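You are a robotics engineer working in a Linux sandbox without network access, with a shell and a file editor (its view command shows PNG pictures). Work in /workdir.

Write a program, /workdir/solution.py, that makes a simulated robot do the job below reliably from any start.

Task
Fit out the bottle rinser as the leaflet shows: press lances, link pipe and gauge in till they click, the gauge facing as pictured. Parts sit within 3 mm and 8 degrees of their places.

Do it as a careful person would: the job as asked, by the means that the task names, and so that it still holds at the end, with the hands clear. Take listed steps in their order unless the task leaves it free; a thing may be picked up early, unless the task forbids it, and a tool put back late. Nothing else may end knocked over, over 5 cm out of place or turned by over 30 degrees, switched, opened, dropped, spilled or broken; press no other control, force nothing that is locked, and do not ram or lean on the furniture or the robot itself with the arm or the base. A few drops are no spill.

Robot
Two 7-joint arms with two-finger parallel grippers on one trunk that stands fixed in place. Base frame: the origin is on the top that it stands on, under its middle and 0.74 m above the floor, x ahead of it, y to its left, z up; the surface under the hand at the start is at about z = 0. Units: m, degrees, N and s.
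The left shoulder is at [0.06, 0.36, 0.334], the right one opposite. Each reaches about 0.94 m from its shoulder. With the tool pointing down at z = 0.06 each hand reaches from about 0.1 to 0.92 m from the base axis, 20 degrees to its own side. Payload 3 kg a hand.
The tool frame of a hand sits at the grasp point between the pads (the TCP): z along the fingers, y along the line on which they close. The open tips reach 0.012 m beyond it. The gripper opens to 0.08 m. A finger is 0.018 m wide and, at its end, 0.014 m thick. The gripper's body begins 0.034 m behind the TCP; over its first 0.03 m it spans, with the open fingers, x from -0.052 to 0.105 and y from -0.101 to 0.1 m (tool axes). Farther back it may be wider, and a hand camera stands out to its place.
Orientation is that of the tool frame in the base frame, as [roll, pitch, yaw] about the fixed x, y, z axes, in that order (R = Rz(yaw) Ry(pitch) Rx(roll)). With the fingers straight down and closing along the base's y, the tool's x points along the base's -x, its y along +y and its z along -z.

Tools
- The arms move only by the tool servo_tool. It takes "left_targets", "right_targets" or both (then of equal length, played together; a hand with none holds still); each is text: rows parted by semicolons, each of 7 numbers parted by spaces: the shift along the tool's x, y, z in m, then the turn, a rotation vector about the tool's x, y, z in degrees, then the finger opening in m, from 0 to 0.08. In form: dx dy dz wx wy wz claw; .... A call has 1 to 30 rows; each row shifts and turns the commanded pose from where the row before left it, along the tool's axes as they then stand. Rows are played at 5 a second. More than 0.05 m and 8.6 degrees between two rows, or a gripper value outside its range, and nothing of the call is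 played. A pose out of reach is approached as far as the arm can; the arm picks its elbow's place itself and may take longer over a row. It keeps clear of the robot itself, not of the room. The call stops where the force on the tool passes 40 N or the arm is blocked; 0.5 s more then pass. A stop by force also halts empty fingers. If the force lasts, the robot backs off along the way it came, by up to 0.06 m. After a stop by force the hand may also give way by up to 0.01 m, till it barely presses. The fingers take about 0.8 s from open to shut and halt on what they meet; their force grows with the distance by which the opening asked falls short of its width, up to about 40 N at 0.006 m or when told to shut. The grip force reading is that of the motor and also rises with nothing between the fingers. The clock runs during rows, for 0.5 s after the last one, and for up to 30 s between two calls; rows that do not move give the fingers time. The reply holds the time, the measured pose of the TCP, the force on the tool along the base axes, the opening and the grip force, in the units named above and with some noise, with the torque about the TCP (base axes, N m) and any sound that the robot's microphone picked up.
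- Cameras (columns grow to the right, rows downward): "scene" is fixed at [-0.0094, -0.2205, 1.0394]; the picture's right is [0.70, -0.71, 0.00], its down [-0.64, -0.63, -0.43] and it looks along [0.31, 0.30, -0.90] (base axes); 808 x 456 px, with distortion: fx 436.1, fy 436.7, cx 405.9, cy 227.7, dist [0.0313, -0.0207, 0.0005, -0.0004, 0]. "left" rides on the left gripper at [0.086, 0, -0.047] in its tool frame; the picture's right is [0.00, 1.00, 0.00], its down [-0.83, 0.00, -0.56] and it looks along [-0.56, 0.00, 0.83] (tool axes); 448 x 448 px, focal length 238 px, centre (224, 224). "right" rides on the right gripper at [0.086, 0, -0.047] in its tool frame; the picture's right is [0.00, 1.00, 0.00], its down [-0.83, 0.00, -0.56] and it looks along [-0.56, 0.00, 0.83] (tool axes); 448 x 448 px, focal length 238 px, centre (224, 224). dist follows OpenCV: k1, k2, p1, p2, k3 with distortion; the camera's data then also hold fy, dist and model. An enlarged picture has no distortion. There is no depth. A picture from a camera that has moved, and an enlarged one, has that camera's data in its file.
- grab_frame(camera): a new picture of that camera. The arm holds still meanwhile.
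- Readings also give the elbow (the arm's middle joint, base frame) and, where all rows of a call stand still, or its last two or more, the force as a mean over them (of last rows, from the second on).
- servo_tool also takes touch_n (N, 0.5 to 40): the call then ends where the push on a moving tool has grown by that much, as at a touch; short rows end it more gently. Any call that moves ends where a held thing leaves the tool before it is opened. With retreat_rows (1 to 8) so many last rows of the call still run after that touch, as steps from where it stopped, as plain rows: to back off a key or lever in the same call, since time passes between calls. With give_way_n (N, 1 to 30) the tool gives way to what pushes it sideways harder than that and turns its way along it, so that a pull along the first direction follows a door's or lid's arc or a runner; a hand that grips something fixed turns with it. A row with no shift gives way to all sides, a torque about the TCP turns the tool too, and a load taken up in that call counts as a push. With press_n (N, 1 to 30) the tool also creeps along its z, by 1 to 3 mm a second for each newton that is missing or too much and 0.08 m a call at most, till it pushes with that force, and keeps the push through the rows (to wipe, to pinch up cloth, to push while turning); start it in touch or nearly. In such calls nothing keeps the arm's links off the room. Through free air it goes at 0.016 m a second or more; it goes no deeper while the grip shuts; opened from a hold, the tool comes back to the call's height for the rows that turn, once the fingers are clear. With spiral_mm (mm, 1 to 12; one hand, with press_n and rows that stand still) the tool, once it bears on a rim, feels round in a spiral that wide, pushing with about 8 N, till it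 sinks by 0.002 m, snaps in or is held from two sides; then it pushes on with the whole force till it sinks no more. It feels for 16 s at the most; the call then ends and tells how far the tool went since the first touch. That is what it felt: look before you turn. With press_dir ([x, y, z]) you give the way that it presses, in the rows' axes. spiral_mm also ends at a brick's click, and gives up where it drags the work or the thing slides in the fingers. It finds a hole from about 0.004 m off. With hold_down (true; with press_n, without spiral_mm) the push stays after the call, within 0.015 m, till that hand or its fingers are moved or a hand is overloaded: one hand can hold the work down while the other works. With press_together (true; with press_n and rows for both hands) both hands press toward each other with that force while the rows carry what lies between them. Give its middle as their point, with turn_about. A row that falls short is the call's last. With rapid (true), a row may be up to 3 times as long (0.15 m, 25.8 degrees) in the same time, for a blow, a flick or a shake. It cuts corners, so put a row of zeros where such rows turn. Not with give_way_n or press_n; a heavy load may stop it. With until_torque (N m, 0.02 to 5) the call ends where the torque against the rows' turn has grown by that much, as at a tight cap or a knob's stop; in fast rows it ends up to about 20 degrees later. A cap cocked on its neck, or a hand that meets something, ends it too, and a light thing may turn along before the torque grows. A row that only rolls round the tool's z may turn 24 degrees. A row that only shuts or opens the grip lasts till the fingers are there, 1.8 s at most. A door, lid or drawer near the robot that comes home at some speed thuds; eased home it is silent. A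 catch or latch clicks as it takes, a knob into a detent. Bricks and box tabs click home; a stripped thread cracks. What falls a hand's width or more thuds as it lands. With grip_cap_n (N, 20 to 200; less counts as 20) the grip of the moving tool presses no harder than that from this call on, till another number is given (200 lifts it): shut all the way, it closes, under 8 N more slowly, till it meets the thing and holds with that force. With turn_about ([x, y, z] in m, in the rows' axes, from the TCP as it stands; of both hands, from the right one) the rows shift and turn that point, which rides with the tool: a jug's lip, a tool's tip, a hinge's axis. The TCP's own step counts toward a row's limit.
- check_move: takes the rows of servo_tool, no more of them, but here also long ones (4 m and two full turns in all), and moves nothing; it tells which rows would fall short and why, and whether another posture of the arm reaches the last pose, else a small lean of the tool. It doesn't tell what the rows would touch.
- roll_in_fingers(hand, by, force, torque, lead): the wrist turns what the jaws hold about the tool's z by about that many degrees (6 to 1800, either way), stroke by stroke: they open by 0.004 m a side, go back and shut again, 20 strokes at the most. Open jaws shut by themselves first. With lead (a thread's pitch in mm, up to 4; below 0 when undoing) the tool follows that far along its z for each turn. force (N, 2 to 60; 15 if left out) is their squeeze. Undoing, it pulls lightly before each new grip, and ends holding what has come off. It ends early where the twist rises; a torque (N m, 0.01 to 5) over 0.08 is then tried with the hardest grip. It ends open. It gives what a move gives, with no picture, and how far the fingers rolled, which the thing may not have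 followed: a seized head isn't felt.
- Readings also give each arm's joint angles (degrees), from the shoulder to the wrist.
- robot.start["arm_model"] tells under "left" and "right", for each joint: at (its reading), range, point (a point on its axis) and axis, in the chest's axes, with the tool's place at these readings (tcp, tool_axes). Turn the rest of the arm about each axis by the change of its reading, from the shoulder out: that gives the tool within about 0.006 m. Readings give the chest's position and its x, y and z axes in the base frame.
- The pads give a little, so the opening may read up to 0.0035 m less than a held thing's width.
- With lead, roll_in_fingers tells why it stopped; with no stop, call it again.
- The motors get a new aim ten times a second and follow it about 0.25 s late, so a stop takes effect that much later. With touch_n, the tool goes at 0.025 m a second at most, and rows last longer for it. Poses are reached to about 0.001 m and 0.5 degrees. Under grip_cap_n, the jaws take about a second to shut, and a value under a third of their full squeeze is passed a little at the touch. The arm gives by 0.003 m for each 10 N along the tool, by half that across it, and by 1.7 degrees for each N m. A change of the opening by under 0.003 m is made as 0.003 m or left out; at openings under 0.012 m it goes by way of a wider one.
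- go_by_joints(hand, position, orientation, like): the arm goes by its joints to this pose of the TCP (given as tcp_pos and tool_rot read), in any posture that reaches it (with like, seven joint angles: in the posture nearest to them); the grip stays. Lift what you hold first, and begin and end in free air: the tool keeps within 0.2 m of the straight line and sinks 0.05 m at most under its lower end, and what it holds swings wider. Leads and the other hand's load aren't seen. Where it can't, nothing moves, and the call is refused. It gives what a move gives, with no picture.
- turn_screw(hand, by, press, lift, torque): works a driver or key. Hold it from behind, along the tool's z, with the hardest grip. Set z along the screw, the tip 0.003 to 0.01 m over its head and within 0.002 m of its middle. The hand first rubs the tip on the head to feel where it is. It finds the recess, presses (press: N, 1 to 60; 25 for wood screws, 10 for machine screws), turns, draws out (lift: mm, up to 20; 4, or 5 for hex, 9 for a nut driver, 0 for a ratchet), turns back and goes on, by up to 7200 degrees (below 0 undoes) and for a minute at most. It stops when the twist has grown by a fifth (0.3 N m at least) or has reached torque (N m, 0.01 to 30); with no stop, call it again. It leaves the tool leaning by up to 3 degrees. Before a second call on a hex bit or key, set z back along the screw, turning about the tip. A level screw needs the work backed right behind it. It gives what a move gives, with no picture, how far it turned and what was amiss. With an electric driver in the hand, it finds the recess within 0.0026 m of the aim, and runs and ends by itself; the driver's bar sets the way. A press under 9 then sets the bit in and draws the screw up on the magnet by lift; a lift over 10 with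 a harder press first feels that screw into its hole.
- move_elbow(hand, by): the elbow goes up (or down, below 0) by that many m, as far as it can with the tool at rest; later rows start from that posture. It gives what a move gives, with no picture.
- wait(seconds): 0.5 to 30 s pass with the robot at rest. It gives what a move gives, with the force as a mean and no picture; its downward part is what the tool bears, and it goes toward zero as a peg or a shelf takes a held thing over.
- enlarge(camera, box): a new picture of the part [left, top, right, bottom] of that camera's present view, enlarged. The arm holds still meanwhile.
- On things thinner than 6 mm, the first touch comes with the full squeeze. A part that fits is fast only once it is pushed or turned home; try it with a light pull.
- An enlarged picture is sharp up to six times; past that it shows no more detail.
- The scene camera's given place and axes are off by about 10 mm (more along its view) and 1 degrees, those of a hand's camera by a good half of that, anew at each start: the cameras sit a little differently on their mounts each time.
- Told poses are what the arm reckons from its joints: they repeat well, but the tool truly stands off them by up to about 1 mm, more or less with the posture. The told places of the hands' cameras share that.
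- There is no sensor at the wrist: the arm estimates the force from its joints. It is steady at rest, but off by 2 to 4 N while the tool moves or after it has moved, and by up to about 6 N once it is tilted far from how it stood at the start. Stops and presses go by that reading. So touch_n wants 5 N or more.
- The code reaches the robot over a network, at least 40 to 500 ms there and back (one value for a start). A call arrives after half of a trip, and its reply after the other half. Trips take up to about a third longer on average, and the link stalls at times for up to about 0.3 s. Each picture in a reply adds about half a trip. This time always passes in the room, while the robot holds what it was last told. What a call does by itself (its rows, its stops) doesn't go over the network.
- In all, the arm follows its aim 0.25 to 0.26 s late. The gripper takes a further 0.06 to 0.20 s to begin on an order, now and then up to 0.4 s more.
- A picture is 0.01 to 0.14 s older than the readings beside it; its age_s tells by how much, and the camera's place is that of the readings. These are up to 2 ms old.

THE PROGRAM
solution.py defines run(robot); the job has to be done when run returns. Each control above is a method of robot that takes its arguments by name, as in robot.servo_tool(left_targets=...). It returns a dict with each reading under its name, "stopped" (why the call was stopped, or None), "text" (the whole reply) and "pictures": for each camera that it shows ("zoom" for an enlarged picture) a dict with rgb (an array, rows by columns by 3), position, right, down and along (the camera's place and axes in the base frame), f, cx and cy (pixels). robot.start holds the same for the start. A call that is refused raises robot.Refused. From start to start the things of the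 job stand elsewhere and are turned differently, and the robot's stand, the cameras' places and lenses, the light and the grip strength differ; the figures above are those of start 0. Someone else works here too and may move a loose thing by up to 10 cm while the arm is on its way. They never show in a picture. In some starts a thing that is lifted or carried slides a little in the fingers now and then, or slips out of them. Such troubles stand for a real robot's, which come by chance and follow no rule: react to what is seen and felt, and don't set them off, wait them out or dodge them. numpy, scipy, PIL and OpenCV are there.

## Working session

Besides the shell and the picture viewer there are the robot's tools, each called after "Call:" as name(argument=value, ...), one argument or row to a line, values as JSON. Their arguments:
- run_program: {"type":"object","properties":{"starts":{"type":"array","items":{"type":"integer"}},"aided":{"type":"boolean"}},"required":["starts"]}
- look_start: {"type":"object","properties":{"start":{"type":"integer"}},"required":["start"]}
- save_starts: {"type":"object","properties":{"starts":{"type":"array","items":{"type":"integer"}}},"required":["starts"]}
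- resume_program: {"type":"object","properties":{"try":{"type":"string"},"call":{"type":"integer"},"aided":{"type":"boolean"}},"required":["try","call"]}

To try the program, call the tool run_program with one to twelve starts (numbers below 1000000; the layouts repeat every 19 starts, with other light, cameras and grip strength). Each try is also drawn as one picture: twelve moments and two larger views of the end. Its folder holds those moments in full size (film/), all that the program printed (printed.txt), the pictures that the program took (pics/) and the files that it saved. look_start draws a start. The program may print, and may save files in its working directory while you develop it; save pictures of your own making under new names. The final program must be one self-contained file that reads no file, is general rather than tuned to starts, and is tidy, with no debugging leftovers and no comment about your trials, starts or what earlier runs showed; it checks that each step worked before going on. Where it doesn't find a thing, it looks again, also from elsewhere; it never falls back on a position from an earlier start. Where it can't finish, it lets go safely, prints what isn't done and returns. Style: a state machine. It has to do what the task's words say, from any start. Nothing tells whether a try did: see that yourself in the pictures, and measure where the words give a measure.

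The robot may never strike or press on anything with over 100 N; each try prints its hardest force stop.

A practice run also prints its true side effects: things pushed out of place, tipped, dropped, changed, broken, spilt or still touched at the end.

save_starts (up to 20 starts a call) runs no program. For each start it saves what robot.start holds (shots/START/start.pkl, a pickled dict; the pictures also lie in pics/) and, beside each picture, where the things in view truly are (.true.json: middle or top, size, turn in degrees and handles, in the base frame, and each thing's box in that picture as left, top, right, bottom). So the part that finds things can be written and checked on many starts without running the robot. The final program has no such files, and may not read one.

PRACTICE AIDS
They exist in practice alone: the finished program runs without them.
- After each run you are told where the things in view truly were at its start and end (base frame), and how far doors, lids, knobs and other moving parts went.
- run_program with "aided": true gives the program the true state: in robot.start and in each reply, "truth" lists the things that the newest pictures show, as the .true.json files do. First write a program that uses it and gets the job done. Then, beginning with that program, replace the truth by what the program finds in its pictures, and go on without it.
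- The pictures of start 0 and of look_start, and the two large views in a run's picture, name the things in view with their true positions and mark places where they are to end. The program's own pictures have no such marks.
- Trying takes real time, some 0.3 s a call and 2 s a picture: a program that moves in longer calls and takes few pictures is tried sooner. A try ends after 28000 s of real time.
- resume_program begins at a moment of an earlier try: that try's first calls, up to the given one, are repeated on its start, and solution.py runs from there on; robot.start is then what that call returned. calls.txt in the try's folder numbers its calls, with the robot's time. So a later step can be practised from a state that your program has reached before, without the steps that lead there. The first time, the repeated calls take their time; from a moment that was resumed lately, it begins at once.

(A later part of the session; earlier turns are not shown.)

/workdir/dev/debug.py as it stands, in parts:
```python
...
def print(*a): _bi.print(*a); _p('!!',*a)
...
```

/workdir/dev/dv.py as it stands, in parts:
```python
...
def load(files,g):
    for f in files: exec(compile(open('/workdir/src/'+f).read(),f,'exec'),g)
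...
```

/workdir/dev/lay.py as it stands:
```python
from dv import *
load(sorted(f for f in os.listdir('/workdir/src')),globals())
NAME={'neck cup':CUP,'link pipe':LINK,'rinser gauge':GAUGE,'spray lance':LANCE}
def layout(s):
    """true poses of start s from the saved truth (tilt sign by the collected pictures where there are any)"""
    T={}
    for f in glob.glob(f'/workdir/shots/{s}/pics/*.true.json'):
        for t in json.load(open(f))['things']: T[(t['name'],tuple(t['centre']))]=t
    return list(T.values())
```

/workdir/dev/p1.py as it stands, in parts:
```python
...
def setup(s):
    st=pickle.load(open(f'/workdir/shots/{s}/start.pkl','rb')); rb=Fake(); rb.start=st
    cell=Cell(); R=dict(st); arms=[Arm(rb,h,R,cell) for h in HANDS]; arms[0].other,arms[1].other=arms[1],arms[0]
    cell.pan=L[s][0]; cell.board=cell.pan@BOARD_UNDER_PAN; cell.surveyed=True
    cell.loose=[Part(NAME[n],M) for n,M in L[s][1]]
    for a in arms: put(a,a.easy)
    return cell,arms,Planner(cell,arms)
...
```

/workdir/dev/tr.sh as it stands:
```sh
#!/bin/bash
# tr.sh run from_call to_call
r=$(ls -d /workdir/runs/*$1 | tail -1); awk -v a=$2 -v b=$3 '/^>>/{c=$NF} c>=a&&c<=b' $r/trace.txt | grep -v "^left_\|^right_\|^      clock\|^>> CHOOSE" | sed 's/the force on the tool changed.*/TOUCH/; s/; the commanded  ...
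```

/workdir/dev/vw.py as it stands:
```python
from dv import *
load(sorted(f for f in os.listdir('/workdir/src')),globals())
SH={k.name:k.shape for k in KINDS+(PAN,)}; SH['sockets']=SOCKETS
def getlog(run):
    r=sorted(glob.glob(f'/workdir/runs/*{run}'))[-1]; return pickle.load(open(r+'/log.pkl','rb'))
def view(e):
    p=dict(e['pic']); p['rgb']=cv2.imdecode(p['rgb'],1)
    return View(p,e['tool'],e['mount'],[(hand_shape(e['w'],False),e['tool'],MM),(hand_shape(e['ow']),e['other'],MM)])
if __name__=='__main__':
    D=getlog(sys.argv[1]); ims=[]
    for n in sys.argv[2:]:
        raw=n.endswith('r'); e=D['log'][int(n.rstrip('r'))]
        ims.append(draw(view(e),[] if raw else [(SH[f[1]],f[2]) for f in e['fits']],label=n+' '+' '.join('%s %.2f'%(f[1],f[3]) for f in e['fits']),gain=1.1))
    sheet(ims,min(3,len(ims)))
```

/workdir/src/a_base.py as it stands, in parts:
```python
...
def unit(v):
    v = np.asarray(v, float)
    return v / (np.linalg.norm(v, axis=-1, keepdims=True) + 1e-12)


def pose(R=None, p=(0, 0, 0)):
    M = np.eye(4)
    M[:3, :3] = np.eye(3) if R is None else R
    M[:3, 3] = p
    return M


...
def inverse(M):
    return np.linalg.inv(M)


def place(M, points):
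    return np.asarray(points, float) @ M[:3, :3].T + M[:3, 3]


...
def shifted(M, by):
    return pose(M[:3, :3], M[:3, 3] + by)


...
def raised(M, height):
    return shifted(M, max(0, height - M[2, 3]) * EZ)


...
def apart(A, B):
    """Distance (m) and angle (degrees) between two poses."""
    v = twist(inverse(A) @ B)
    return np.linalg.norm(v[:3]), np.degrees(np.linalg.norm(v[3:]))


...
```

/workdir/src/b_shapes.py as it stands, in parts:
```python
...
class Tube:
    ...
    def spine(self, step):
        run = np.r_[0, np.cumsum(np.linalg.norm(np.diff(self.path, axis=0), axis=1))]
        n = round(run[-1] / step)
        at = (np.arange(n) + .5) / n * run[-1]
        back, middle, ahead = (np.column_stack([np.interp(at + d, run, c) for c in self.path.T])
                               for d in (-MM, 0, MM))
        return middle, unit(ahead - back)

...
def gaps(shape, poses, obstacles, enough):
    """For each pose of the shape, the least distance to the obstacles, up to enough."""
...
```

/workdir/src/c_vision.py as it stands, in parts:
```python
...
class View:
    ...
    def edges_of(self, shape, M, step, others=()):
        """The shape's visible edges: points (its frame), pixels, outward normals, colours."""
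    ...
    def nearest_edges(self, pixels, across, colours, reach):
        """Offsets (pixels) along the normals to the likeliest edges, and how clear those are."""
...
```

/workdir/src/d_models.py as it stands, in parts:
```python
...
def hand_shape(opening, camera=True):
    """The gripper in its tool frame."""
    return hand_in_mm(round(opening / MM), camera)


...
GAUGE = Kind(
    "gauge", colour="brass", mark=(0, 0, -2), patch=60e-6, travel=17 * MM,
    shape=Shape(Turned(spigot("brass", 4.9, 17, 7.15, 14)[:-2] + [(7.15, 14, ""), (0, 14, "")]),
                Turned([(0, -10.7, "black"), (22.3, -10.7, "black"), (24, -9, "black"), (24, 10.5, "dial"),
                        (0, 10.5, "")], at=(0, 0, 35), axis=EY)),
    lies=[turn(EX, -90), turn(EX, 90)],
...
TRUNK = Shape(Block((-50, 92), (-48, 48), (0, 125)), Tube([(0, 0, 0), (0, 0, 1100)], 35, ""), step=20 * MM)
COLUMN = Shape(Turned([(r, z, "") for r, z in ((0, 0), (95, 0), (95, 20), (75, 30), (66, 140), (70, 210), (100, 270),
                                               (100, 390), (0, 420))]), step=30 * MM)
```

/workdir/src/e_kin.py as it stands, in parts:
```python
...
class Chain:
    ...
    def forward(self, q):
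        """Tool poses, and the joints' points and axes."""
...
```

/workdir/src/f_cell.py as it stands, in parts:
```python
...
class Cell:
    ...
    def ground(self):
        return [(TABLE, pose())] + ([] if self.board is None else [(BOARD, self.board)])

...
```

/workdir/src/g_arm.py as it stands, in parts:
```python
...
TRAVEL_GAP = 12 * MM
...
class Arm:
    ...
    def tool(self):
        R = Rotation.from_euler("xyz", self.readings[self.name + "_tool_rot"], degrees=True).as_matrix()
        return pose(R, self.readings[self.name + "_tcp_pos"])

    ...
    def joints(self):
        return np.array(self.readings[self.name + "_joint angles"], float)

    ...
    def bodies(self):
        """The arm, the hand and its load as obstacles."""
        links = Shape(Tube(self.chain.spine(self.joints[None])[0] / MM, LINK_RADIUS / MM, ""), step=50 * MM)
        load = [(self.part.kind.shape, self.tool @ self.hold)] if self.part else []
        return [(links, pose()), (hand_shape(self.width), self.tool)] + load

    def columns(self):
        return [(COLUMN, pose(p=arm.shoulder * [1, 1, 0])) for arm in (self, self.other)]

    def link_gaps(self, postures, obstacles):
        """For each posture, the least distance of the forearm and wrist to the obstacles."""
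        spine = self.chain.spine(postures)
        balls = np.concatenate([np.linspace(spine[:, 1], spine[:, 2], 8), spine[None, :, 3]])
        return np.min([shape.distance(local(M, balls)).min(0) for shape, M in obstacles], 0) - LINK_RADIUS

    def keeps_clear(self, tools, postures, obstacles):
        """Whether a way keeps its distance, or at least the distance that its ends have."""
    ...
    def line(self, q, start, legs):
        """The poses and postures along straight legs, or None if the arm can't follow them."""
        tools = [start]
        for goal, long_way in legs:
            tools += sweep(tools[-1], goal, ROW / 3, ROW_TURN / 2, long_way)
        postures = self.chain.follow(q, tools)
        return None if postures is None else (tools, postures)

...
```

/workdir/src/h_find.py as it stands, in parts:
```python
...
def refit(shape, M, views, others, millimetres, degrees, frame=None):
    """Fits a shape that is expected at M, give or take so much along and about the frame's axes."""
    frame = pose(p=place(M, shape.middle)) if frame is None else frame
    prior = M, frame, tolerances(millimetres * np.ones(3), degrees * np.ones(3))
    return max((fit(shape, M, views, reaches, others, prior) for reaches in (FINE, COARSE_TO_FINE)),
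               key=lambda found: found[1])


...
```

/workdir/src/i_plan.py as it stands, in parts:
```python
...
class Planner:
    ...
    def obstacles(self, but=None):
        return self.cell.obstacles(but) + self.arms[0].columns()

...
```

```bash
cd /workdir/dev && cat > q2.py <<'E'
from p1 import *
import re,collections
Q=pickle.load(open('/workdir/runs/012_start6/q.pkl','rb'))
cell,arms,P=setup(6); A={a.name:a for a in arms}
print(collections.Counter(re.sub(r'[-\d.]+','#',q['text'].split('; short')[0]) for q in Q))
B=[]
for q in Q:
    m=re.match(r".*short: row (\d+) \(row \d+: the arm would meet the robot's body; short by ([\d.]+) m and ([\d.]+)",q['text'])
    if not m or int(m[1])!=q['n']+1: continue
    a=A[q['arm']]; d=float(m[2]); T=shifted(q['near'],unit(q['far'][:3,3]-q['near'][:3,3])*d)
    w=a.line(q['q'],q['far'],[(T,False)])
    if not w: continue
    j=w[1][-1]; col=(a if q['own'] else a.other).shoulder*[1,1,0]
    B.append(dict(T=T,q=j,col=col,own=q['own'],arm=a.name,spine=a.chain.spine(j[None])[0],pts=a.chain.forward(j[None])[1][0]))
pickle.dump(B,open('bound.pkl','wb'))
for own in(0,1):
    R=[]
    for b in B:
        if b['own']!=own: continue
        T=b['T']; c=b['col']; hp=place(T,hand_shape(0.04).points); r=np.linalg.norm((hp-c)[:,:2],axis=1); hp2=place(T,hand_shape(0.04,False).points)
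        rad=lambda p:np.linalg.norm((p-c)[:2])
        R.append([rad(T[:3,3]),T[2,3],r.min(),hp[r.argmin(),2],np.linalg.norm((hp2-c)[:,:2],axis=1).min(),rad(T[:3,3]-0.1*T[:3,2]),rad(T[:3,3]-0.21*T[:3,2]),(T[:3,3]-0.21*T[:3,2])[2],rad(b['spine'][2]),b['spine'][2][2],gaps(hand_shape(.04),[T],[(COLUMN,pose(p=c))],.2)[0]])
    R=np.array(R)*1000; print('own',own,len(R)); print('tcp z hand hz hand2 flange j7 j7z wrist wz gap'); print(np.percentile(R,[0,10,25,50,75,90,100],axis=0).round().astype(int))
E
python q2.py
```

```text
Counter({"left hand would fall short: row # (row #: the arm would meet the robot's body": 81, "right hand would fall short: row # (row #: the arm would meet the robot's body": 69, 'left hand would fall short: row # (row #: joint # at its end (# is at the shoulder)': 42, 'right hand would fall short: row # (row #: joint # at its end (# is at the shoulder)': 34, "right hand would fall short: row #, # (row #: the arm would meet the robot's body": 20, "left hand would fall short: row #, # (row #: the arm would meet the robot's body": 19, 'left hand would fall short: row # (row #: the arm would meet the other arm': 14, 'right hand would fall short: row # (row #: the arm would meet the other arm': 13, "left hand would fall short: row #, #, # (row #: the arm would meet the robot's body": 6, "right hand would fall short: row #, #, # (row #: the arm would meet the robot's body": 6, 'left hand would fall short: row # (row #: joint #, # at its end (# is at the shoulder)': 3})
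own 0 84
tcp z hand hz hand2 flange j7 j7z wrist wz gap
[[113  21  65  30  71 142 135 179 192 152 -18]
 [145  31  85  93  93 164 161 222 215 215  10]
 [157  41  93 117  98 176 186 236 231 243  20]
 [190  64  98 134 102 197 206 257 250 263  28]
 [205  98 102 161 109 209 236 285 276 287  33]
 [222 108 106 206 184 217 265 305 289 306  37]
 [349 119 260 245 260 379 422 319 393 326 193]]
own 1 13
tcp z hand hz hand2 flange j7 j7z wrist wz gap
[[140  28  96  55  96 195 158 193 216 245  26]
 [157  33  96  82  97 196 164 199 221 249  27]
 [199  34  99 107 102 202 191 219 222 258  31]
 [213  42 101 121 165 209 198 228 225 261  34]
 [222  54 103 128 182 218 282 245 234 269  35]
 [230  64 113 144 185 230 286 256 240 283  45]
 [352 104 274 148 274 394 440 300 364 327 200]]
```

```bash
cd /workdir/dev && sed -i "s/the arm would meet the robot's body; short/the arm would meet the (?:robot's body|other arm); short/; s/B.append(dict(T=T/B.append(dict(oth='other arm' in q['text'],T=T/" q2.py && python q2.py >/dev/null && cat > q3.py <<'E'
from p1 import *
B=pickle.load(open('bound.pkl','rb'))
cell,arms,P=setup(7); r=pickle.load(open('/workdir/runs/011_start7/r.pkl','rb')); arms[1].readings.update(r); a=arms[1]
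B.append(dict(oth=False,T=a.tool,q=a.joints,col=arms[0].shoulder*[1,1,0],own=0,spine=a.chain.spine(a.joints[None])[0],arm='right'))
for b in B:
    T=b['T']; c=b['col']; hp=place(T,hand_shape(0.04).points)-c; r=np.linalg.norm(hp[:,:2],axis=1); k=r.argmin()
    rad=lambda p:np.linalg.norm((p-c)[:2])*1000
    s=np.sign(c[1]); j7=T[:3,3]-0.21*T[:3,2]; fl=T[:3,3]-0.12*T[:3,2]
    b['row']='%s own%d hand r%3.0f z%3.0f az%4.0f pt %s | flange r%3.0f z%3.0f j7 r%3.0f z%3.0f wrist r%3.0f z%3.0f trunk %3.0f'%('ARM ' if b['oth'] else 'body',b['own'],r[k]*1000,hp[k,2]*1000,np.degrees(np.arctan2(-s*hp[k,1],hp[k,0])),(hand_shape(.04).points[k]*1000).round().astype(int),rad(fl),fl[2]*1000,rad(j7),j7[2]*1000,rad(b['spine'][2]),b['spine'][2][2]*1000,gaps(hand_shape(.04),[T],[(TRUNK,pose())],.3)[0]*1000); b['r']=r[k]; b['z']=hp[k,2]
print(B[-1]['row'])
for b in sorted(B,key=lambda b:(b['oth'],b['z']))[::2]: print(b['row'])
E
python q3.py
```

```text
body own0 hand r 95 z107 az  -7 pt [ 20 101 -34] | flange r189 z182 j7 r213 z266 wrist r242 z278 trunk 186
body own0 hand r101 z 30 az  68 pt [ -9 -34  12] | flange r200 z124 j7 r259 z190 wrist r192 z247 trunk  61
body own0 hand r105 z 71 az  17 pt [108  -3 -38] | flange r215 z152 j7 r216 z242 wrist r252 z241 trunk 197
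body own1 hand r 97 z 77 az  22 pt [108  17 -38] | flange r224 z122 j7 r256 z193 wrist r222 z245 trunk 172
body own0 hand r101 z 86 az  33 pt [108 -17 -38] | flange r187 z164 j7 r190 z253 wrist r208 z253 trunk 241
body own0 hand r101 z 89 az  37 pt [  20 -101  -34] | flange r223 z144 j7 r248 z230 wrist r285 z214 trunk 143
body own0 hand r 94 z 92 az  57 pt [  20 -101 -115] | flange r181 z140 j7 r146 z222 wrist r227 z255 trunk  16
body own0 hand r101 z 99 az  65 pt [  20 -101  -34] | flange r222 z155 j7 r246 z242 wrist r300 z223 trunk  67
body own0 hand r259 z101 az  84 pt [-20 101 -34] | flange r382 z152 j7 r410 z233 wrist r393 z263 trunk -30
body own1 hand r 96 z105 az  59 pt [ -20  101 -115] | flange r190 z145 j7 r162 z228 wrist r234 z258 trunk  46
body own0 hand r 95 z107 az  -7 pt [ 20 101 -34] | flange r189 z182 j7 r213 z266 wrist r242 z278 trunk 186
body own0 hand r102 z110 az  31 pt [ -20 -101 -115] | flange r204 z126 j7 r198 z204 wrist r286 z206 trunk 159
body own0 hand r 89 z113 az  18 pt [108  17 -38] | flange r218 z153 j7 r253 z233 wrist r249 z219 trunk 252
body own0 hand r 98 z113 az  11 pt [108 -17 -38] | flange r220 z172 j7 r238 z257 wrist r261 z227 trunk 204
body own1 hand r 99 z115 az  11 pt [108  17 -84] | flange r200 z157 j7 r192 z245 wrist r224 z261 trunk 267
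body own0 hand r109 z117 az   9 pt [  9 -34  12] | flange r218 z198 j7 r278 z265 wrist r274 z284 trunk 213
body own0 hand r224 z119 az  98 pt [ -20 -101  -34] | flange r317 z178 j7 r328 z263 wrist r387 z275 trunk -30
body own0 hand r 85 z119 az  47 pt [ -60   60 -100] | flange r155 z167 j7 r162 z232 wrist r212 z276 trunk  86
body own0 hand r 97 z120 az  57 pt [  20 -101  -34] | flange r224 z161 j7 r262 z240 wrist r283 z254 trunk  34
body own1 hand r101 z121 az  55 pt [108 -17 -84] | flange r200 z167 j7 r191 z256 wrist r241 z260 trunk  69
body own0 hand r104 z124 az  53 pt [-53  11 -45] | flange r180 z175 j7 r218 z248 wrist r247 z274 trunk 108
body own0 hand r204 z126 az  74 pt [ -60   60 -160] | flange r296 z131 j7 r261 z204 wrist r335 z247 trunk -37
body own1 hand r102 z127 az  88 pt [ -20 -101 -115] | flange r190 z144 j7 r172 z227 wrist r225 z258 trunk  21
body own0 hand r101 z128 az  17 pt [ -20 -101  -34] | flange r201 z213 j7 r201 z303 wrist r232 z301 trunk 247
body own0 hand r 93 z129 az  -5 pt [  20 -101 -115] | flange r193 z145 j7 r182 z233 wrist r223 z218 trunk 243
body own0 hand r 94 z129 az  37 pt [ -60   60 -100] | flange r178 z148 j7 r179 z238 wrist r253 z234 trunk 124
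body own0 hand r 98 z131 az  47 pt [  20 -101  -34] | flange r199 z212 j7 r233 z283 wrist r271 z310 trunk  53
body own0 hand r 94 z132 az  85 pt [ -60  -44 -100] | flange r161 z147 j7 r165 z237 wrist r249 z233 trunk  54
body own0 hand r 91 z135 az  98 pt [ -20 -101 -115] | flange r176 z150 j7 r164 z239 wrist r251 z249 trunk  38
body own0 hand r 97 z140 az  41 pt [ 20 101 -34] | flange r198 z200 j7 r225 z286 wrist r284 z274 trunk  46
body own0 hand r102 z143 az  44 pt [ -20 -101  -34] | flange r218 z168 j7 r267 z243 wrist r270 z240 trunk 209
body own0 hand r 99 z144 az  61 pt [ -60   20 -100] | flange r160 z164 j7 r161 z254 wrist r245 z250 trunk 116
body own0 hand r108 z145 az  41 pt [   4  101 -115] | flange r210 z149 j7 r212 z235 wrist r266 z253 trunk  92
body own1 hand r 96 z148 az  18 pt [ 20 101 -34] | flange r229 z154 j7 r286 z220 wrist r222 z277 trunk 249
body own0 hand r102 z151 az   8 pt [108  -3 -84] | flange r204 z201 j7 r192 z290 wrist r222 z295 trunk 235
body own0 hand r 87 z153 az  92 pt [108  17 -38] | flange r171 z219 j7 r196 z305 wrist r260 z276 trunk 112
body own0 hand r104 z153 az  49 pt [-53 -18 -45] | flange r181 z192 j7 r221 z261 wrist r247 z294 trunk 140
body own0 hand r 88 z154 az  70 pt [ -60   60 -100] | flange r174 z168 j7 r182 z257 wrist r268 z249 trunk  53
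body own0 hand r 84 z155 az  43 pt [-20 101 -34] | flange r211 z200 j7 r252 z264 wrist r278 z302 trunk 122
body own0 hand r 96 z161 az  53 pt [ -20  101 -115] | flange r185 z149 j7 r190 z233 wrist r235 z257 trunk 132
body own0 hand r104 z164 az  68 pt [ -20  101 -115] | flange r206 z176 j7 r204 z262 wrist r284 z272 trunk  25
body own0 hand r 91 z177 az  22 pt [  45  -60 -160] | flange r166 z142 j7 r161 z232 wrist r227 z234 trunk 163
body own0 hand r 93 z187 az  54 pt [ -20 -101  -34] | flange r218 z204 j7 r267 z279 wrist r275 z286 trunk 121
body own0 hand r 89 z193 az  48 pt [ -60  -36 -160] | flange r156 z160 j7 r151 z249 wrist r230 z245 trunk 150
body own0 hand r 84 z197 az -11 pt [  20 -101 -115] | flange r170 z218 j7 r151 z305 wrist r214 z300 trunk 204
body own0 hand r101 z203 az  51 pt [ -60  -36 -100] | flange r167 z201 j7 r186 z282 wrist r261 z282 trunk  94
body own0 hand r 82 z211 az  18 pt [ -60  -60 -160] | flange r172 z189 j7 r154 z277 wrist r222 z283 trunk 191
body own0 hand r 98 z214 az  88 pt [ -20 -101 -115] | flange r194 z218 j7 r195 z308 wrist r282 z305 trunk  41
body own0 hand r 65 z217 az  19 pt [108  17 -38] | flange r201 z210 j7 r258 z278 wrist r246 z284 trunk 183
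body own0 hand r 70 z242 az  30 pt [ -60   60 -100] | flange r149 z221 j7 r186 z298 wrist r205 z323 trunk 192
ARM  own0 hand r104 z114 az  -0 pt [  20 -101  -34] | flange r181 z215 j7 r177 z303 wrist r214 z321 trunk 182
ARM  own0 hand r 95 z124 az  51 pt [ -60  -52 -160] | flange r171 z140 j7 r139 z207 wrist r207 z254 trunk  44
ARM  own0 hand r 63 z156 az  25 pt [108 -17 -38] | flange r186 z216 j7 r203 z304 wrist r240 z294 trunk 175
ARM  own0 hand r 71 z160 az  33 pt [  20 -101  -34] | flange r179 z234 j7 r189 z324 wrist r260 z313 trunk 134
ARM  own0 hand r 61 z164 az  74 pt [108  10 -38] | flange r197 z159 j7 r254 z228 wrist r207 z274 trunk  55
ARM  own0 hand r104 z167 az -20 pt [  45   60 -160] | flange r176 z155 j7 r157 z237 wrist r166 z264 trunk 231
ARM  own0 hand r 53 z177 az  16 pt [108   3 -38] | flange r188 z187 j7 r239 z256 wrist r225 z244 trunk 196
ARM  own0 hand r112 z185 az  61 pt [-53  18 -45] | flange r195 z227 j7 r236 z307 wrist r261 z301 trunk  83
ARM  own0 hand r100 z187 az  94 pt [ -60  -60 -160] | flange r186 z161 j7 r175 z249 wrist r252 z264 trunk  16
ARM  own0 hand r110 z190 az  67 pt [ -60  -12 -100] | flange r170 z210 j7 r170 z300 wrist r257 z298 trunk  63
ARM  own0 hand r 82 z196 az  46 pt [ -60   44 -160] | flange r156 z191 j7 r132 z269 wrist r218 z276 trunk 177
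ARM  own0 hand r 84 z210 az  22 pt [ -60   60 -100] | flange r167 z232 j7 r168 z320 wrist r220 z332 trunk 160
ARM  own0 hand r 91 z219 az  47 pt [ -60   60 -160] | flange r165 z170 j7 r162 z251 wrist r241 z267 trunk  87
```

```bash
cd /workdir && cat > solution.py <<'E'
import pickle
def run(robot):
    r=dict(robot.start); r.pop('pictures',None)
    pickle.dump(r,open('r.pkl','wb'))
E
```

```text
(no output)
```

Call:
resume_program(
  try="010_start0",
  call=208,
)

```text
start 0: the program ran to its end; ended at 427 s after 0 calls; force stops 0; side effects: rinser link is still touched; picture: runs/013_start0/film.png
truly, at the start (base frame, m): neck cup middle [0.3, -0.185, 0.03], turned 23.0 degrees; neck cup middle [0.337, -0.271, 0.03], turned 125.0 degrees; neck cup middle [0.164, -0.087, 0.03], turned -149.0 degrees; spray lance middle [0.376, 0.175, 0.059], turned -90.0 degrees; spray lance middle [0.306, 0.23, 0.059], turned -90.0 degrees; spray lance middle [0.236, 0.175, 0.059], turned -90.0 degrees; link pipe middle [0.156, 0.016, 0.017], turned -96.0 degrees; rinser gauge middle [0.212, 0.109, 0.021], turned 132.0 degrees; rinser leaflet middle [0.571, 0.013, 0.133], turned -92.0 degrees; rinser pan middle [0.331, 0.005, 0.032], turned -90.0 degrees
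truly, at the end (base frame, m): neck cup middle [0.357, -0.078, 0.09], turned 93.0 degrees; neck cup middle [0.357, 0.078, 0.09], turned 178.0 degrees; neck cup middle [0.357, 0.0, 0.09], turned -88.0 degrees; spray lance middle [0.357, 0.0, 0.085], turned -122.0 degrees; spray lance middle [0.357, 0.078, 0.085], turned -149.0 degrees; spray lance middle [0.357, -0.078, 0.085], turned 179.0 degrees; link pipe middle [0.371, -0.135, 0.203], turned 0.0 degrees; rinser gauge middle [0.212, 0.109, 0.021], turned 132.0 degrees; rinser pan middle [0.331, 0.006, 0.032], turned -90.0 degrees; rinser leaflet middle [0.571, 0.013, 0.133], turned -92.0 degrees; teal work board middle [0.301, 0.0, 0.013], turned -90.0 degrees
```

Call:
resume_program(
  try="010_start2",
  call=172,
)

```text
start 2: the program ran to its end; ended at 374 s after 0 calls; force stops 0; side effects: none; picture: runs/014_start2/film.png
truly, at the start (base frame, m): neck cup middle [0.436, -0.27, 0.03], turned -90.0 degrees; neck cup middle [0.335, -0.365, 0.03], turned -4.0 degrees; neck cup middle [0.24, -0.255, 0.03], turned 101.0 degrees; spray lance middle [0.426, 0.075, 0.059], turned -90.0 degrees; spray lance middle [0.356, 0.13, 0.059], turned -90.0 degrees; spray lance middle [0.286, 0.075, 0.059], turned -90.0 degrees; link pipe middle [0.275, -0.129, 0.019], turned 78.0 degrees; rinser gauge middle [0.468, 0.159, 0.021], turned 75.0 degrees; rinser leaflet middle [0.618, -0.118, 0.133], turned -92.0 degrees; rinser pan middle [0.381, -0.094, 0.032], turned -90.0 degrees
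truly, at the end (base frame, m): neck cup middle [0.407, -0.178, 0.09], turned -46.0 degrees; neck cup middle [0.335, -0.365, 0.03], turned -4.0 degrees; neck cup middle [0.252, 0.12, 0.03], turned 158.0 degrees; spray lance middle [0.407, -0.022, 0.085], turned -118.0 degrees; spray lance middle [0.407, -0.1, 0.085], turned -135.0 degrees; spray lance middle [0.407, -0.178, 0.085], turned -135.0 degrees; link pipe middle [0.275, -0.129, 0.019], turned 78.0 degrees; rinser gauge middle [0.468, 0.159, 0.021], turned 75.0 degrees; teal work board middle [0.351, -0.1, 0.013], turned -90.0 degrees; rinser pan middle [0.381, -0.094, 0.032], turned -90.0 degrees; rinser leaflet middle [0.618, -0.118, 0.133], turned -92.0 degrees
```

```bash
cd /workdir/dev && cat > r1.py <<'E'
from p1 import *
for s,run in((0,'013_start0'),(2,'014_start2')):
    cell,arms,P=setup(s); r=pickle.load(open(f'/workdir/runs/{run}/r.pkl','rb')); arms[0].readings.update(r); a=arms[0]
    print(s,a.tool[:3,3],r['left_tool_rot'],a.joints,'other',arms[1].tool[:3,3],arms[1].joints,'easy',a.easy)
    cell.loose=[]; cell.done=set(range(4))
    obs=cell.ground()+cell.obstacles()+a.other.bodies(); start=a.tool; goal=a.rest; lowest=start[2,3]
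    for rise,lw in itertools.product((0,0.04,0.13,0.2,0.3,0.42),(False,True)):
        legs=[(raised(start,lowest+rise),False),(raised(goal,lowest+rise),lw),(goal,False)]
        w=a.line(a.joints,start,legs); print(rise,lw,bool(w),w and a.keeps_clear(*w,obs), w and (a.link_gaps(w[1],obs+a.columns()[1:]).min(),[gaps(hand_shape(a.width),w[0],o,TRAVEL_GAP).min() for o in(obs,a.columns())]))
    for h in(0.25,0.35,0.45):
        up=a.line(a.joints,start,[(raised(start,h),False)]); print(h,up and up[1][-1])
        if up:
            sw=np.linspace(up[1][-1],a.easy,40); T=a.chain.forward(sw)[0]; print('   ',a.link_gaps(sw,obs+a.columns()[1:]).min(),[gaps(hand_shape(a.width),T,o,TRAVEL_GAP).min() for o in(obs,a.columns())])
E
python r1.py
```

```text
0 [ 0.3997 -0.0751  0.23  ] [-180.0, 57.6, 89.8] [-35.2  49.9  69.7 143.1 -53.5 -10.7 -19.8] other [ 0.3705 -0.1556  0.2081] [  77.5  -93.7 -118.5  166.1   -6.9   26.6 -200.1] easy [  3.5005 -42.6014  -0.5938 113.3592  -0.4234 109.2386   2.9265]
0 False True False (np.float64(-0.11422204363836684), [np.float64(0.012), np.float64(0.012)])
0 True False None None
0.04 False True False (np.float64(-0.11279638252298661), [np.float64(0.012), np.float64(0.012)])
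0.04 True False None None
0.13 False True False (np.float64(-0.10760867826659247), [np.float64(0.012), np.float64(0.012)])
0.13 True False None None
0.2 False True False (np.float64(-0.101593001577836), [np.float64(0.012), np.float64(0.012)])
0.2 True False None None
0.3 False True False (np.float64(-0.09042579382746894), [np.float64(0.012), np.float64(0.012)])
0.3 True False None None
0.42 False True False (np.float64(-0.07781948389163283), [np.float64(0.012), np.float64(0.012)])
0.42 True False None None
0.25 [-38.4964  50.3825  74.0666 143.4223 -53.4575  -7.6986 -18.8121]
    0.029260289920389718 [np.float64(-0.038251508732500036), np.float64(0.012)]
0.35 [-50.3433  55.2904  93.7725 142.6055 -49.5912   7.8866 -16.215 ]
    0.004601665412622316 [np.float64(-0.015679359164332274), np.float64(0.012)]
0.45 [-54.1496  58.9687 108.2433 137.2122 -43.4782  21.688  -14.6955]
    -0.01313261271029463 [np.float64(0.012), np.float64(0.012)]
2 [0.2524 0.1207 0.1038] [-179.4, 0.3, 150.4] [ 18.   -9.8  40.4 172.1  24.6  16.3   4.7] other [ 0.3309 -0.3499  0.6204] [  3.7 -42.5  -0.7 113.2  -0.5 109.2   2.7] easy [  2.2893 -42.5896   0.0113 113.3272  -0.0009 109.2641   2.2739]
0 False False None None
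0 True False None None
0.04 False False None None
0.04 True False None None
0.13 False False None None
0.13 True False None None
0.2 False False None None
0.2 True False None None
0.3 False False None None
0.3 True False None None
0.42 False False None None
0.42 True False None None
0.25 None
0.35 None
0.45 None
```

```bash
cd /workdir && dev/tr.sh 010_start15 236 316; for r in 7 11; do dev/tr.sh 010_start$r 0 999 | grep -A14 "ALIGN step 6" | grep -v "^>>"; done
```

```text
>> CARRY step 6 right call 241
locate_in_hand link pipe v[73] 0.77 moved [-0.09 -0.31 -0.32] [ 0.51 0.42 -0.4 ] err [-1. 1.5 -1.4] tilt 28.3/28
>> ALIGN step 6 right call 243
locate_in_hand link pipe v[75] 0.70 moved [ 0.21 0.1 -0.2 ] [-0.38 0.19 -0.14] err [-1.1 0.7 -1.7] tilt 0.6/0
refit sockets v[74] 0.83 moved [-0.34 -0.02 -0.2 ] [ 0.09 -0.04 0.02] 
>> INSERT step 6 right call 248
call 249 right {'touch_n': 7} tcp [343.4 1.1 97.8] F [ 1.1 1.9 -0.9] w 12.5 row 5: TOUCH
call 250 right {'press_n': 12, ', 'spiral_mm': 5} tcp [340.6 0.3 85.4] F [1.6 0.7 3.5] w 12.5 row 3: it sank and bears again, or is held from two sides
>> PRESS step 6 right call 250
call 251 right {'press_n': 22, '} tcp [341.6 0.7 83.6] F [ 3.9 0. 20.9] w 12.5 snap
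>> RELEASE step 6 right call 251
refit link pipe v[76] 0.82 moved [-1.32 -0.09 -0.51] [0.35 0.7 0.18] err [-0.6 1.4 -2.1] tilt 0.8/0
>> APPROACH step 7 right call 254
pick right gauge 208 w 0.0143 at [324.09 232.11 25.5 ] lean 1
>> PICK_UP step 7 right call 256
refit gauge v[77] 0.81 moved [-1.64 -0.4 1.31] [ 0.66 -0.51 0.45] err [-1. 0.4 0.5] tilt 91.3/90
call 259 right {'touch_n': 8} tcp [322.8 231.2 27.7] F [0.6 0.5 1.1] w 24.4 
call 261 right {'grip_cap_n': 200} tcp [321.7 231.8 26.7] F [0.4 0.5 1.2] w 14.9 
>> CARRY step 7 right call 262
locate_in_hand gauge v[78] 0.83 moved [0.77 0.07 0.07] [-0.11 -0.91 0.47] err [-0.2 -0.2 0.5] tilt 90.4/90
>> PRESENT step 7 right call 263
>> TAKE_OVER step 7 right call 266
locate_in_hand gauge v[79] 0.79 moved [-0.07 -0.01 -1.26] [-0.98 4.48 -0.34] err [ 0.3 -0.9 0.6] tilt 59.3/59
>> PRESENT step 7 right call 267
>> TAKE_OVER step 7 right call 271
locate_in_hand gauge v[80] 0.79 moved [ 0.37 -0.01 -0.27] [-0.24 0.14 -0.05] err [-0.3 -0.8 0.6] tilt 46.9/46
refit gauge v[81] 0.83 moved [0.35 0.78 0.7 ] [-1. 0.96 0.81] err [0.1 0.2 1. ] tilt 47.9/46
call 277 left {'touch_n': 8} tcp [401.4 40.9 231. ] F [-1.6 3.7 0.3] w 31.0 
call 281 left {'grip_cap_n': 200} tcp [401.3 39.8 231. ] F [-0.9 2.9 0.9] w 21.5 
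call 285 right joints tcp [ 330.1 -349.7 620.5] F [ 1.1 1.9 -1.1] w 22.8 
>> CARRY step 7 left call 286
locate_in_hand gauge v[82] 0.83 moved [-18.13 0.14 0.49] [ -0.3 -24.52 -1.71] err [-9.4 -1.8 -0.7] tilt 54.0/47
>> ALIGN step 7 left call 288
locate_in_hand gauge v[84] 0.73 moved [ 0.04 0.46 -0.23] [-0.43 0.03 -0.47] err [ 0.2 -7.2 -5.7] tilt 0.7/25
refit sockets v[83] 0.70 moved [-0.69 -0.51 0.05] [ 0.05 -0.02 0.09] 
>> INSERT step 7 left call 293
call 294 left {'touch_n': 7} tcp [344.4 73. 105.7] F [-0.3 -1.3 -0.3] w 21.5 
>> PRESS step 7 left call 294
call 295 left {'press_n': 22, '} tcp [344.8 70.3 103.2] F [-3.1 1.5 22. ] w 21.5 
call 296 left {'press_n': 30, '} tcp [345.1 65.9 100.5] F [-3.9 -6.8 27.8] w 21.5 
call 297 left {'touch_n': 39} tcp [345. 65. 99.4] F [0.8 1. 1.3] w 21.8 row 3: the force on the tool passed its limit at 44 N (the readings are from after the stop)
!! press: the gauge doesn't click
>> RECOVER step 7 left call 297
>> CARRY step 7 left call 301
locate_in_hand gauge v[85] 0.72 moved [ 4.78 -0.68 -1.14] [ 0.77 2.14 -0.24] err [-0.4 -9.2 -6.6] tilt 2.2/35
>> ALIGN step 7 left call 303
locate_in_hand gauge v[87] 0.74 moved [ 3.75 0.52 -2.88] [-0.43 1.71 0.75] err [ 0.4 -8.1 -2. ] tilt 2.0/33
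>> CARRY step 7 left call 305
locate_in_hand gauge v[88] 0.79 moved [ 0.2 -0.29 -0.05] [0.37 0.08 0.19] err [ 0.3 -7.9 -1.8] tilt 2.1/33
>> PRESENT step 7 left call 306
>> SET_DOWN step 7 left call 306
call 308 left {'touch_n': 6} tcp [ 366.4 -187.7 71.4] F [ 1.1 1.3 -0.3] w 21.5 
>> APPROACH step 7 left call 310
call 312 left joints tcp [329.7 349.1 619.8] F [ 1. 1. -0.8] w 31.7 
pick right gauge 1 w 0.022 at [ 370.6 -180.85 75.64] lean 2
>> PICK_UP step 7 right call 315
refit gauge v[89] 0.22 moved [ 0.38 -0.07 0.2 ] [ 0.33 -0.05 0.31] err [ 1.4 5.9 14.8] tilt 2.2/68
!! pick_up: the gauge isn't where it was
>> RECOVER step 7 right call 316
locate_in_hand link pipe v[76] 0.83 moved [ 0.6 0.05 -0.61] [-0.09 0.24 -0.16] err [-0.7 1.3 -1.6] tilt 0.1/0
refit sockets v[75] 0.81 moved [-0.18 1.15 -0.37] [ 0.05 -0.07 0.12] 
call 273 left {'touch_n': 7} tcp [295.2 101.8 97.8] F [ 0.3 -0.1 0.8] w 12.6 row 4: TOUCH
call 274 left {'press_n': 12, ', 'spiral_mm': 5} tcp [291.6 98.7 84.5] F [ 9.8 -7.7 7.7] w 12.6 
call 275 left {'press_n': 22, '} tcp [290.7 99.2 83. ] F [ 4. -5.1 22.5] w 12.6 snap
refit link pipe v[77] 0.86 moved [-3.32 -0.41 -1.4 ] [0.6 0.31 0.24] err [ 0.1 1.6 -3.1] tilt 0.7/0
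!! the link pipe isn't in its place
pick right gauge 393 w 0.048 at [187.76 275.03 28.86] lean 20
refit gauge v[78] 0.86 moved [-0.18 -0.58 1.33] [ 0.02 0.42 -0.06] err [ 0.6 0.5 -0.2] tilt 89.6/90
locate_in_hand link pipe v[69] 0.71 moved [-0.91 0.51 0.91] [-0.75 -0.75 -0.52] err [-0.2 1.9 -1.9] tilt 1.0/0
refit sockets v[68] 0.77 moved [-0.38 0.75 -0.02] [ 0.09 -0.07 0.08] 
call 241 right {'touch_n': 7} tcp [243.1 0.2 98.7] F [-0.5 1.2 0.9] w 12.5 row 5: TOUCH
call 242 right {'press_n': 12, ', 'spiral_mm': 5} tcp [243.1 1.2 85.1] F [-1.6 -0.2 1.4] w 12.5 row 3: it sank and bears again, or is held from two sides
call 243 right {'press_n': 22, '} tcp [243.5 0.9 83.8] F [-1.9 -4.9 19.6] w 12.5 snap
refit link pipe v[70] 0.82 moved [ 0.21 1.83 -1.29] [ 0.59 1.44 -0.03] err [ 0.3 1.9 -2.9] tilt 1.5/0
pick right gauge 208 w 0.0143 at [139.97 156.29 25.02] lean 0
refit gauge v[71] 0.79 moved [0.13 0.45 1.17] [ 0.41 0.07 -0.18] err [-1.3 0.2 0.2] tilt 90.2/90
call 251 right {'touch_n': 8} tcp [140.4 156.5 27. ] F [0.4 1.5 1.6] w 24.4 
```

```bash
cd /workdir/dev && python vw.py 010_start15 81 82 83r 84 84r 75
```

```text
(no output)
```

View /workdir/pics/a.png

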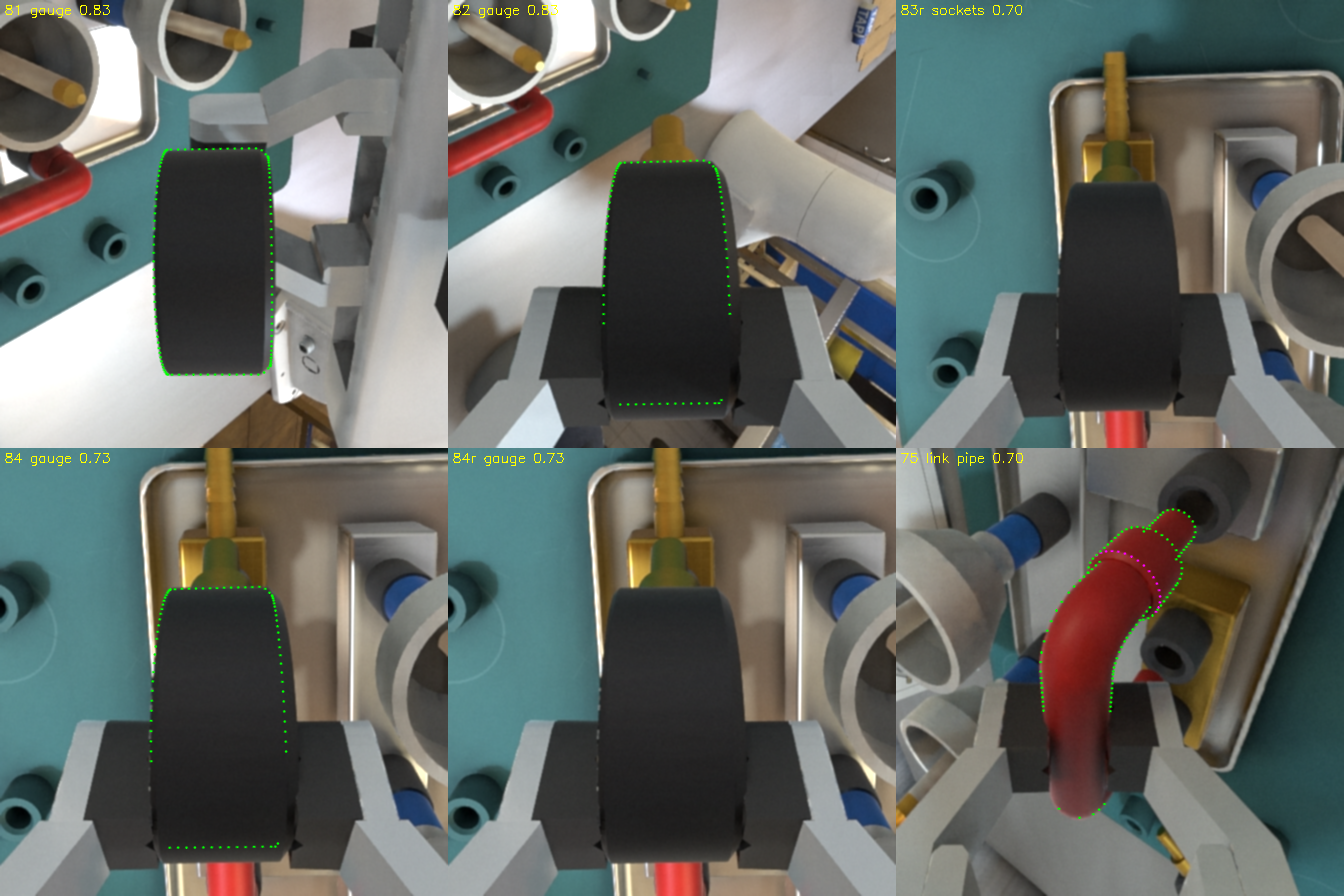

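```bash
cd /workdir && python - <<'E'
import glob,re,numpy as np
for r in sorted(glob.glob('runs/0[01]*/trace.txt')):
    for l in open(r):
        m=re.match(r'\s+locate_in_hand (\D+) v\[(\d+)\] ([\d.]+) moved \[(.*?)\] \[(.*?)\]',l)
        if m:
            d=np.array(m[4].split(),float); a=np.array(m[5].split(),float)
            if np.linalg.norm(d)>1.8 or np.linalg.norm(a)>2.2 or float(m[3])<0.72: print(r.split('/')[1],' '.join(l.split()[1:]))
E
cd dev; cat > g1.py <<'E'
from vw import *
for run in('010_start15','010_start1','010_start4','010_start11','009_start6'):
    D=getlog(run)
    for n,e in enumerate(D['log']):
        for f in e['fits']:
            if f[0]=='locate_in_hand' and f[1]=='gauge' and e['w']>0.018 and e['w']<0.03:
                v=view(e); M,s=refit(GAUGE.shape,f[4],[v],(),(2,.5,2),(3,3,2),v.tool)
                p,px,ac,col=v.edges_of(GAUGE.shape,M,0.0005); fo,cl=v.nearest_edges(px,ac,col,4)
                print(run,n,'%.2f'%s,apart(M,f[4]),'stem dir',(inverse(v.tool)@M)[:3,2].round(2),[(c,int((col==c).sum()),round(float(np.mean((abs(fo)<1.5)[col==c]*np.minimum(2*cl,1)[col==c])),2)) for c in np.unique(col).tolist()])
E
python g1.py
```

```text
010_start1 gauge v[74] 0.71 moved [-0.1 0.06 0.04] [ 0.01 -0.07 0.03] err [0.3 0.3 0.6] tilt 53.9/54
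010_start1 gauge v[76] 0.82 moved [-1.32 -0.07 1.42] [ 0.21 -0.09 -0.02] err [ 1.2 -0.2 0.4] tilt 54.1/54
010_start11 link pipe v[69] 0.71 moved [-0.91 0.51 0.91] [-0.75 -0.75 -0.52] err [-0.2 1.9 -1.9] tilt 1.0/0
010_start15 link pipe v[75] 0.70 moved [ 0.21 0.1 -0.2 ] [-0.38 0.19 -0.14] err [-1.1 0.7 -1.7] tilt 0.6/0
010_start15 gauge v[79] 0.79 moved [-0.07 -0.01 -1.26] [-0.98 4.48 -0.34] err [ 0.3 -0.9 0.6] tilt 59.3/59
010_start15 gauge v[82] 0.83 moved [-18.13 0.14 0.49] [ -0.3 -24.52 -1.71] err [-9.4 -1.8 -0.7] tilt 54.0/47
010_start15 gauge v[85] 0.72 moved [ 4.78 -0.68 -1.14] [ 0.77 2.14 -0.24] err [-0.4 -9.2 -6.6] tilt 2.2/35
010_start15 gauge v[87] 0.74 moved [ 3.75 0.52 -2.88] [-0.43 1.71 0.75] err [ 0.4 -8.1 -2. ] tilt 2.0/33
010_start7 link pipe v[72] 0.78 moved [-0.48 -0.04 -0.05] [ 0.2 3.48 -0.44] err [ 1. -0. -0.2] tilt 26.1/26
010_start15 82 0.75 (np.float64(0.001015431830326155), np.float64(0.9425490152988493)) stem dir [ 0.    0.02 -1.  ] [('black', 282, 0.62), ('brass', 118, 0.84)]
010_start15 84 0.73 (np.float64(0.000517498616725115), np.float64(0.6338873852241875)) stem dir [ 0.42 -0.02 -0.91] [('black', 245, 0.77)]
010_start15 85 0.72 (np.float64(0.004957919217938006), np.float64(2.2917297419065887)) stem dir [ 0.38 -0.01 -0.92] [('black', 269, 0.76)]
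010_start15 87 0.74 (np.float64(0.004759486850924398), np.float64(1.9123731780347557)) stem dir [ 0.36 -0.01 -0.93] [('black', 307, 0.73)]
010_start15 88 0.79 (np.float64(0.00035415863132179555), np.float64(0.41948211999771456)) stem dir [ 0.36 -0.01 -0.93] [('black', 307, 0.74)]
010_start1 76 0.82 (np.float64(0.0019434912125507783), np.float64(0.22843885562253433)) stem dir [ 0.01  0.   -1.  ] [('black', 258, 0.69), ('brass', 113, 0.83)]
010_start1 78 0.80 (np.float64(0.0009199067516548415), np.float64(1.378576249009806)) stem dir [-0.01 -0.   -1.  ] [('black', 254, 0.95), ('brass', 117, 0.67)]
010_start4 74 0.75 (np.float64(0.001343728360237369), np.float64(0.5368548378759103)) stem dir [-0.01 -0.   -1.  ] [('black', 278, 0.63), ('brass', 114, 0.77)]
010_start4 76 0.80 (np.float64(0.0002931707355919505), np.float64(0.6135146102864638)) stem dir [-0.   -0.01 -1.  ] [('black', 280, 0.66), ('brass', 112, 0.81)]
010_start11 75 0.83 (np.float64(0.0010514648379874596), np.float64(0.9001327575402746)) stem dir [ 0.01 -0.01 -1.  ] [('black', 288, 0.92), ('brass', 113, 0.76)]
010_start11 77 0.79 (np.float64(0.00026275618250472797), np.float64(0.5687656972733585)) stem dir [-0.   -0.02 -1.  ] [('black', 293, 0.95), ('brass', 113, 0.7)]
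009_start6 76 0.77 (np.float64(0.0009418942533844889), np.float64(0.6017968500461459)) stem dir [ 0.  0. -1.] [('black', 254, 0.72), ('brass', 107, 0.89)]
009_start6 78 0.80 (np.float64(0.0006327026547021802), np.float64(0.5169164923111929)) stem dir [-0. -0. -1.] [('black', 252, 0.62), ('brass', 107, 0.9)]
```

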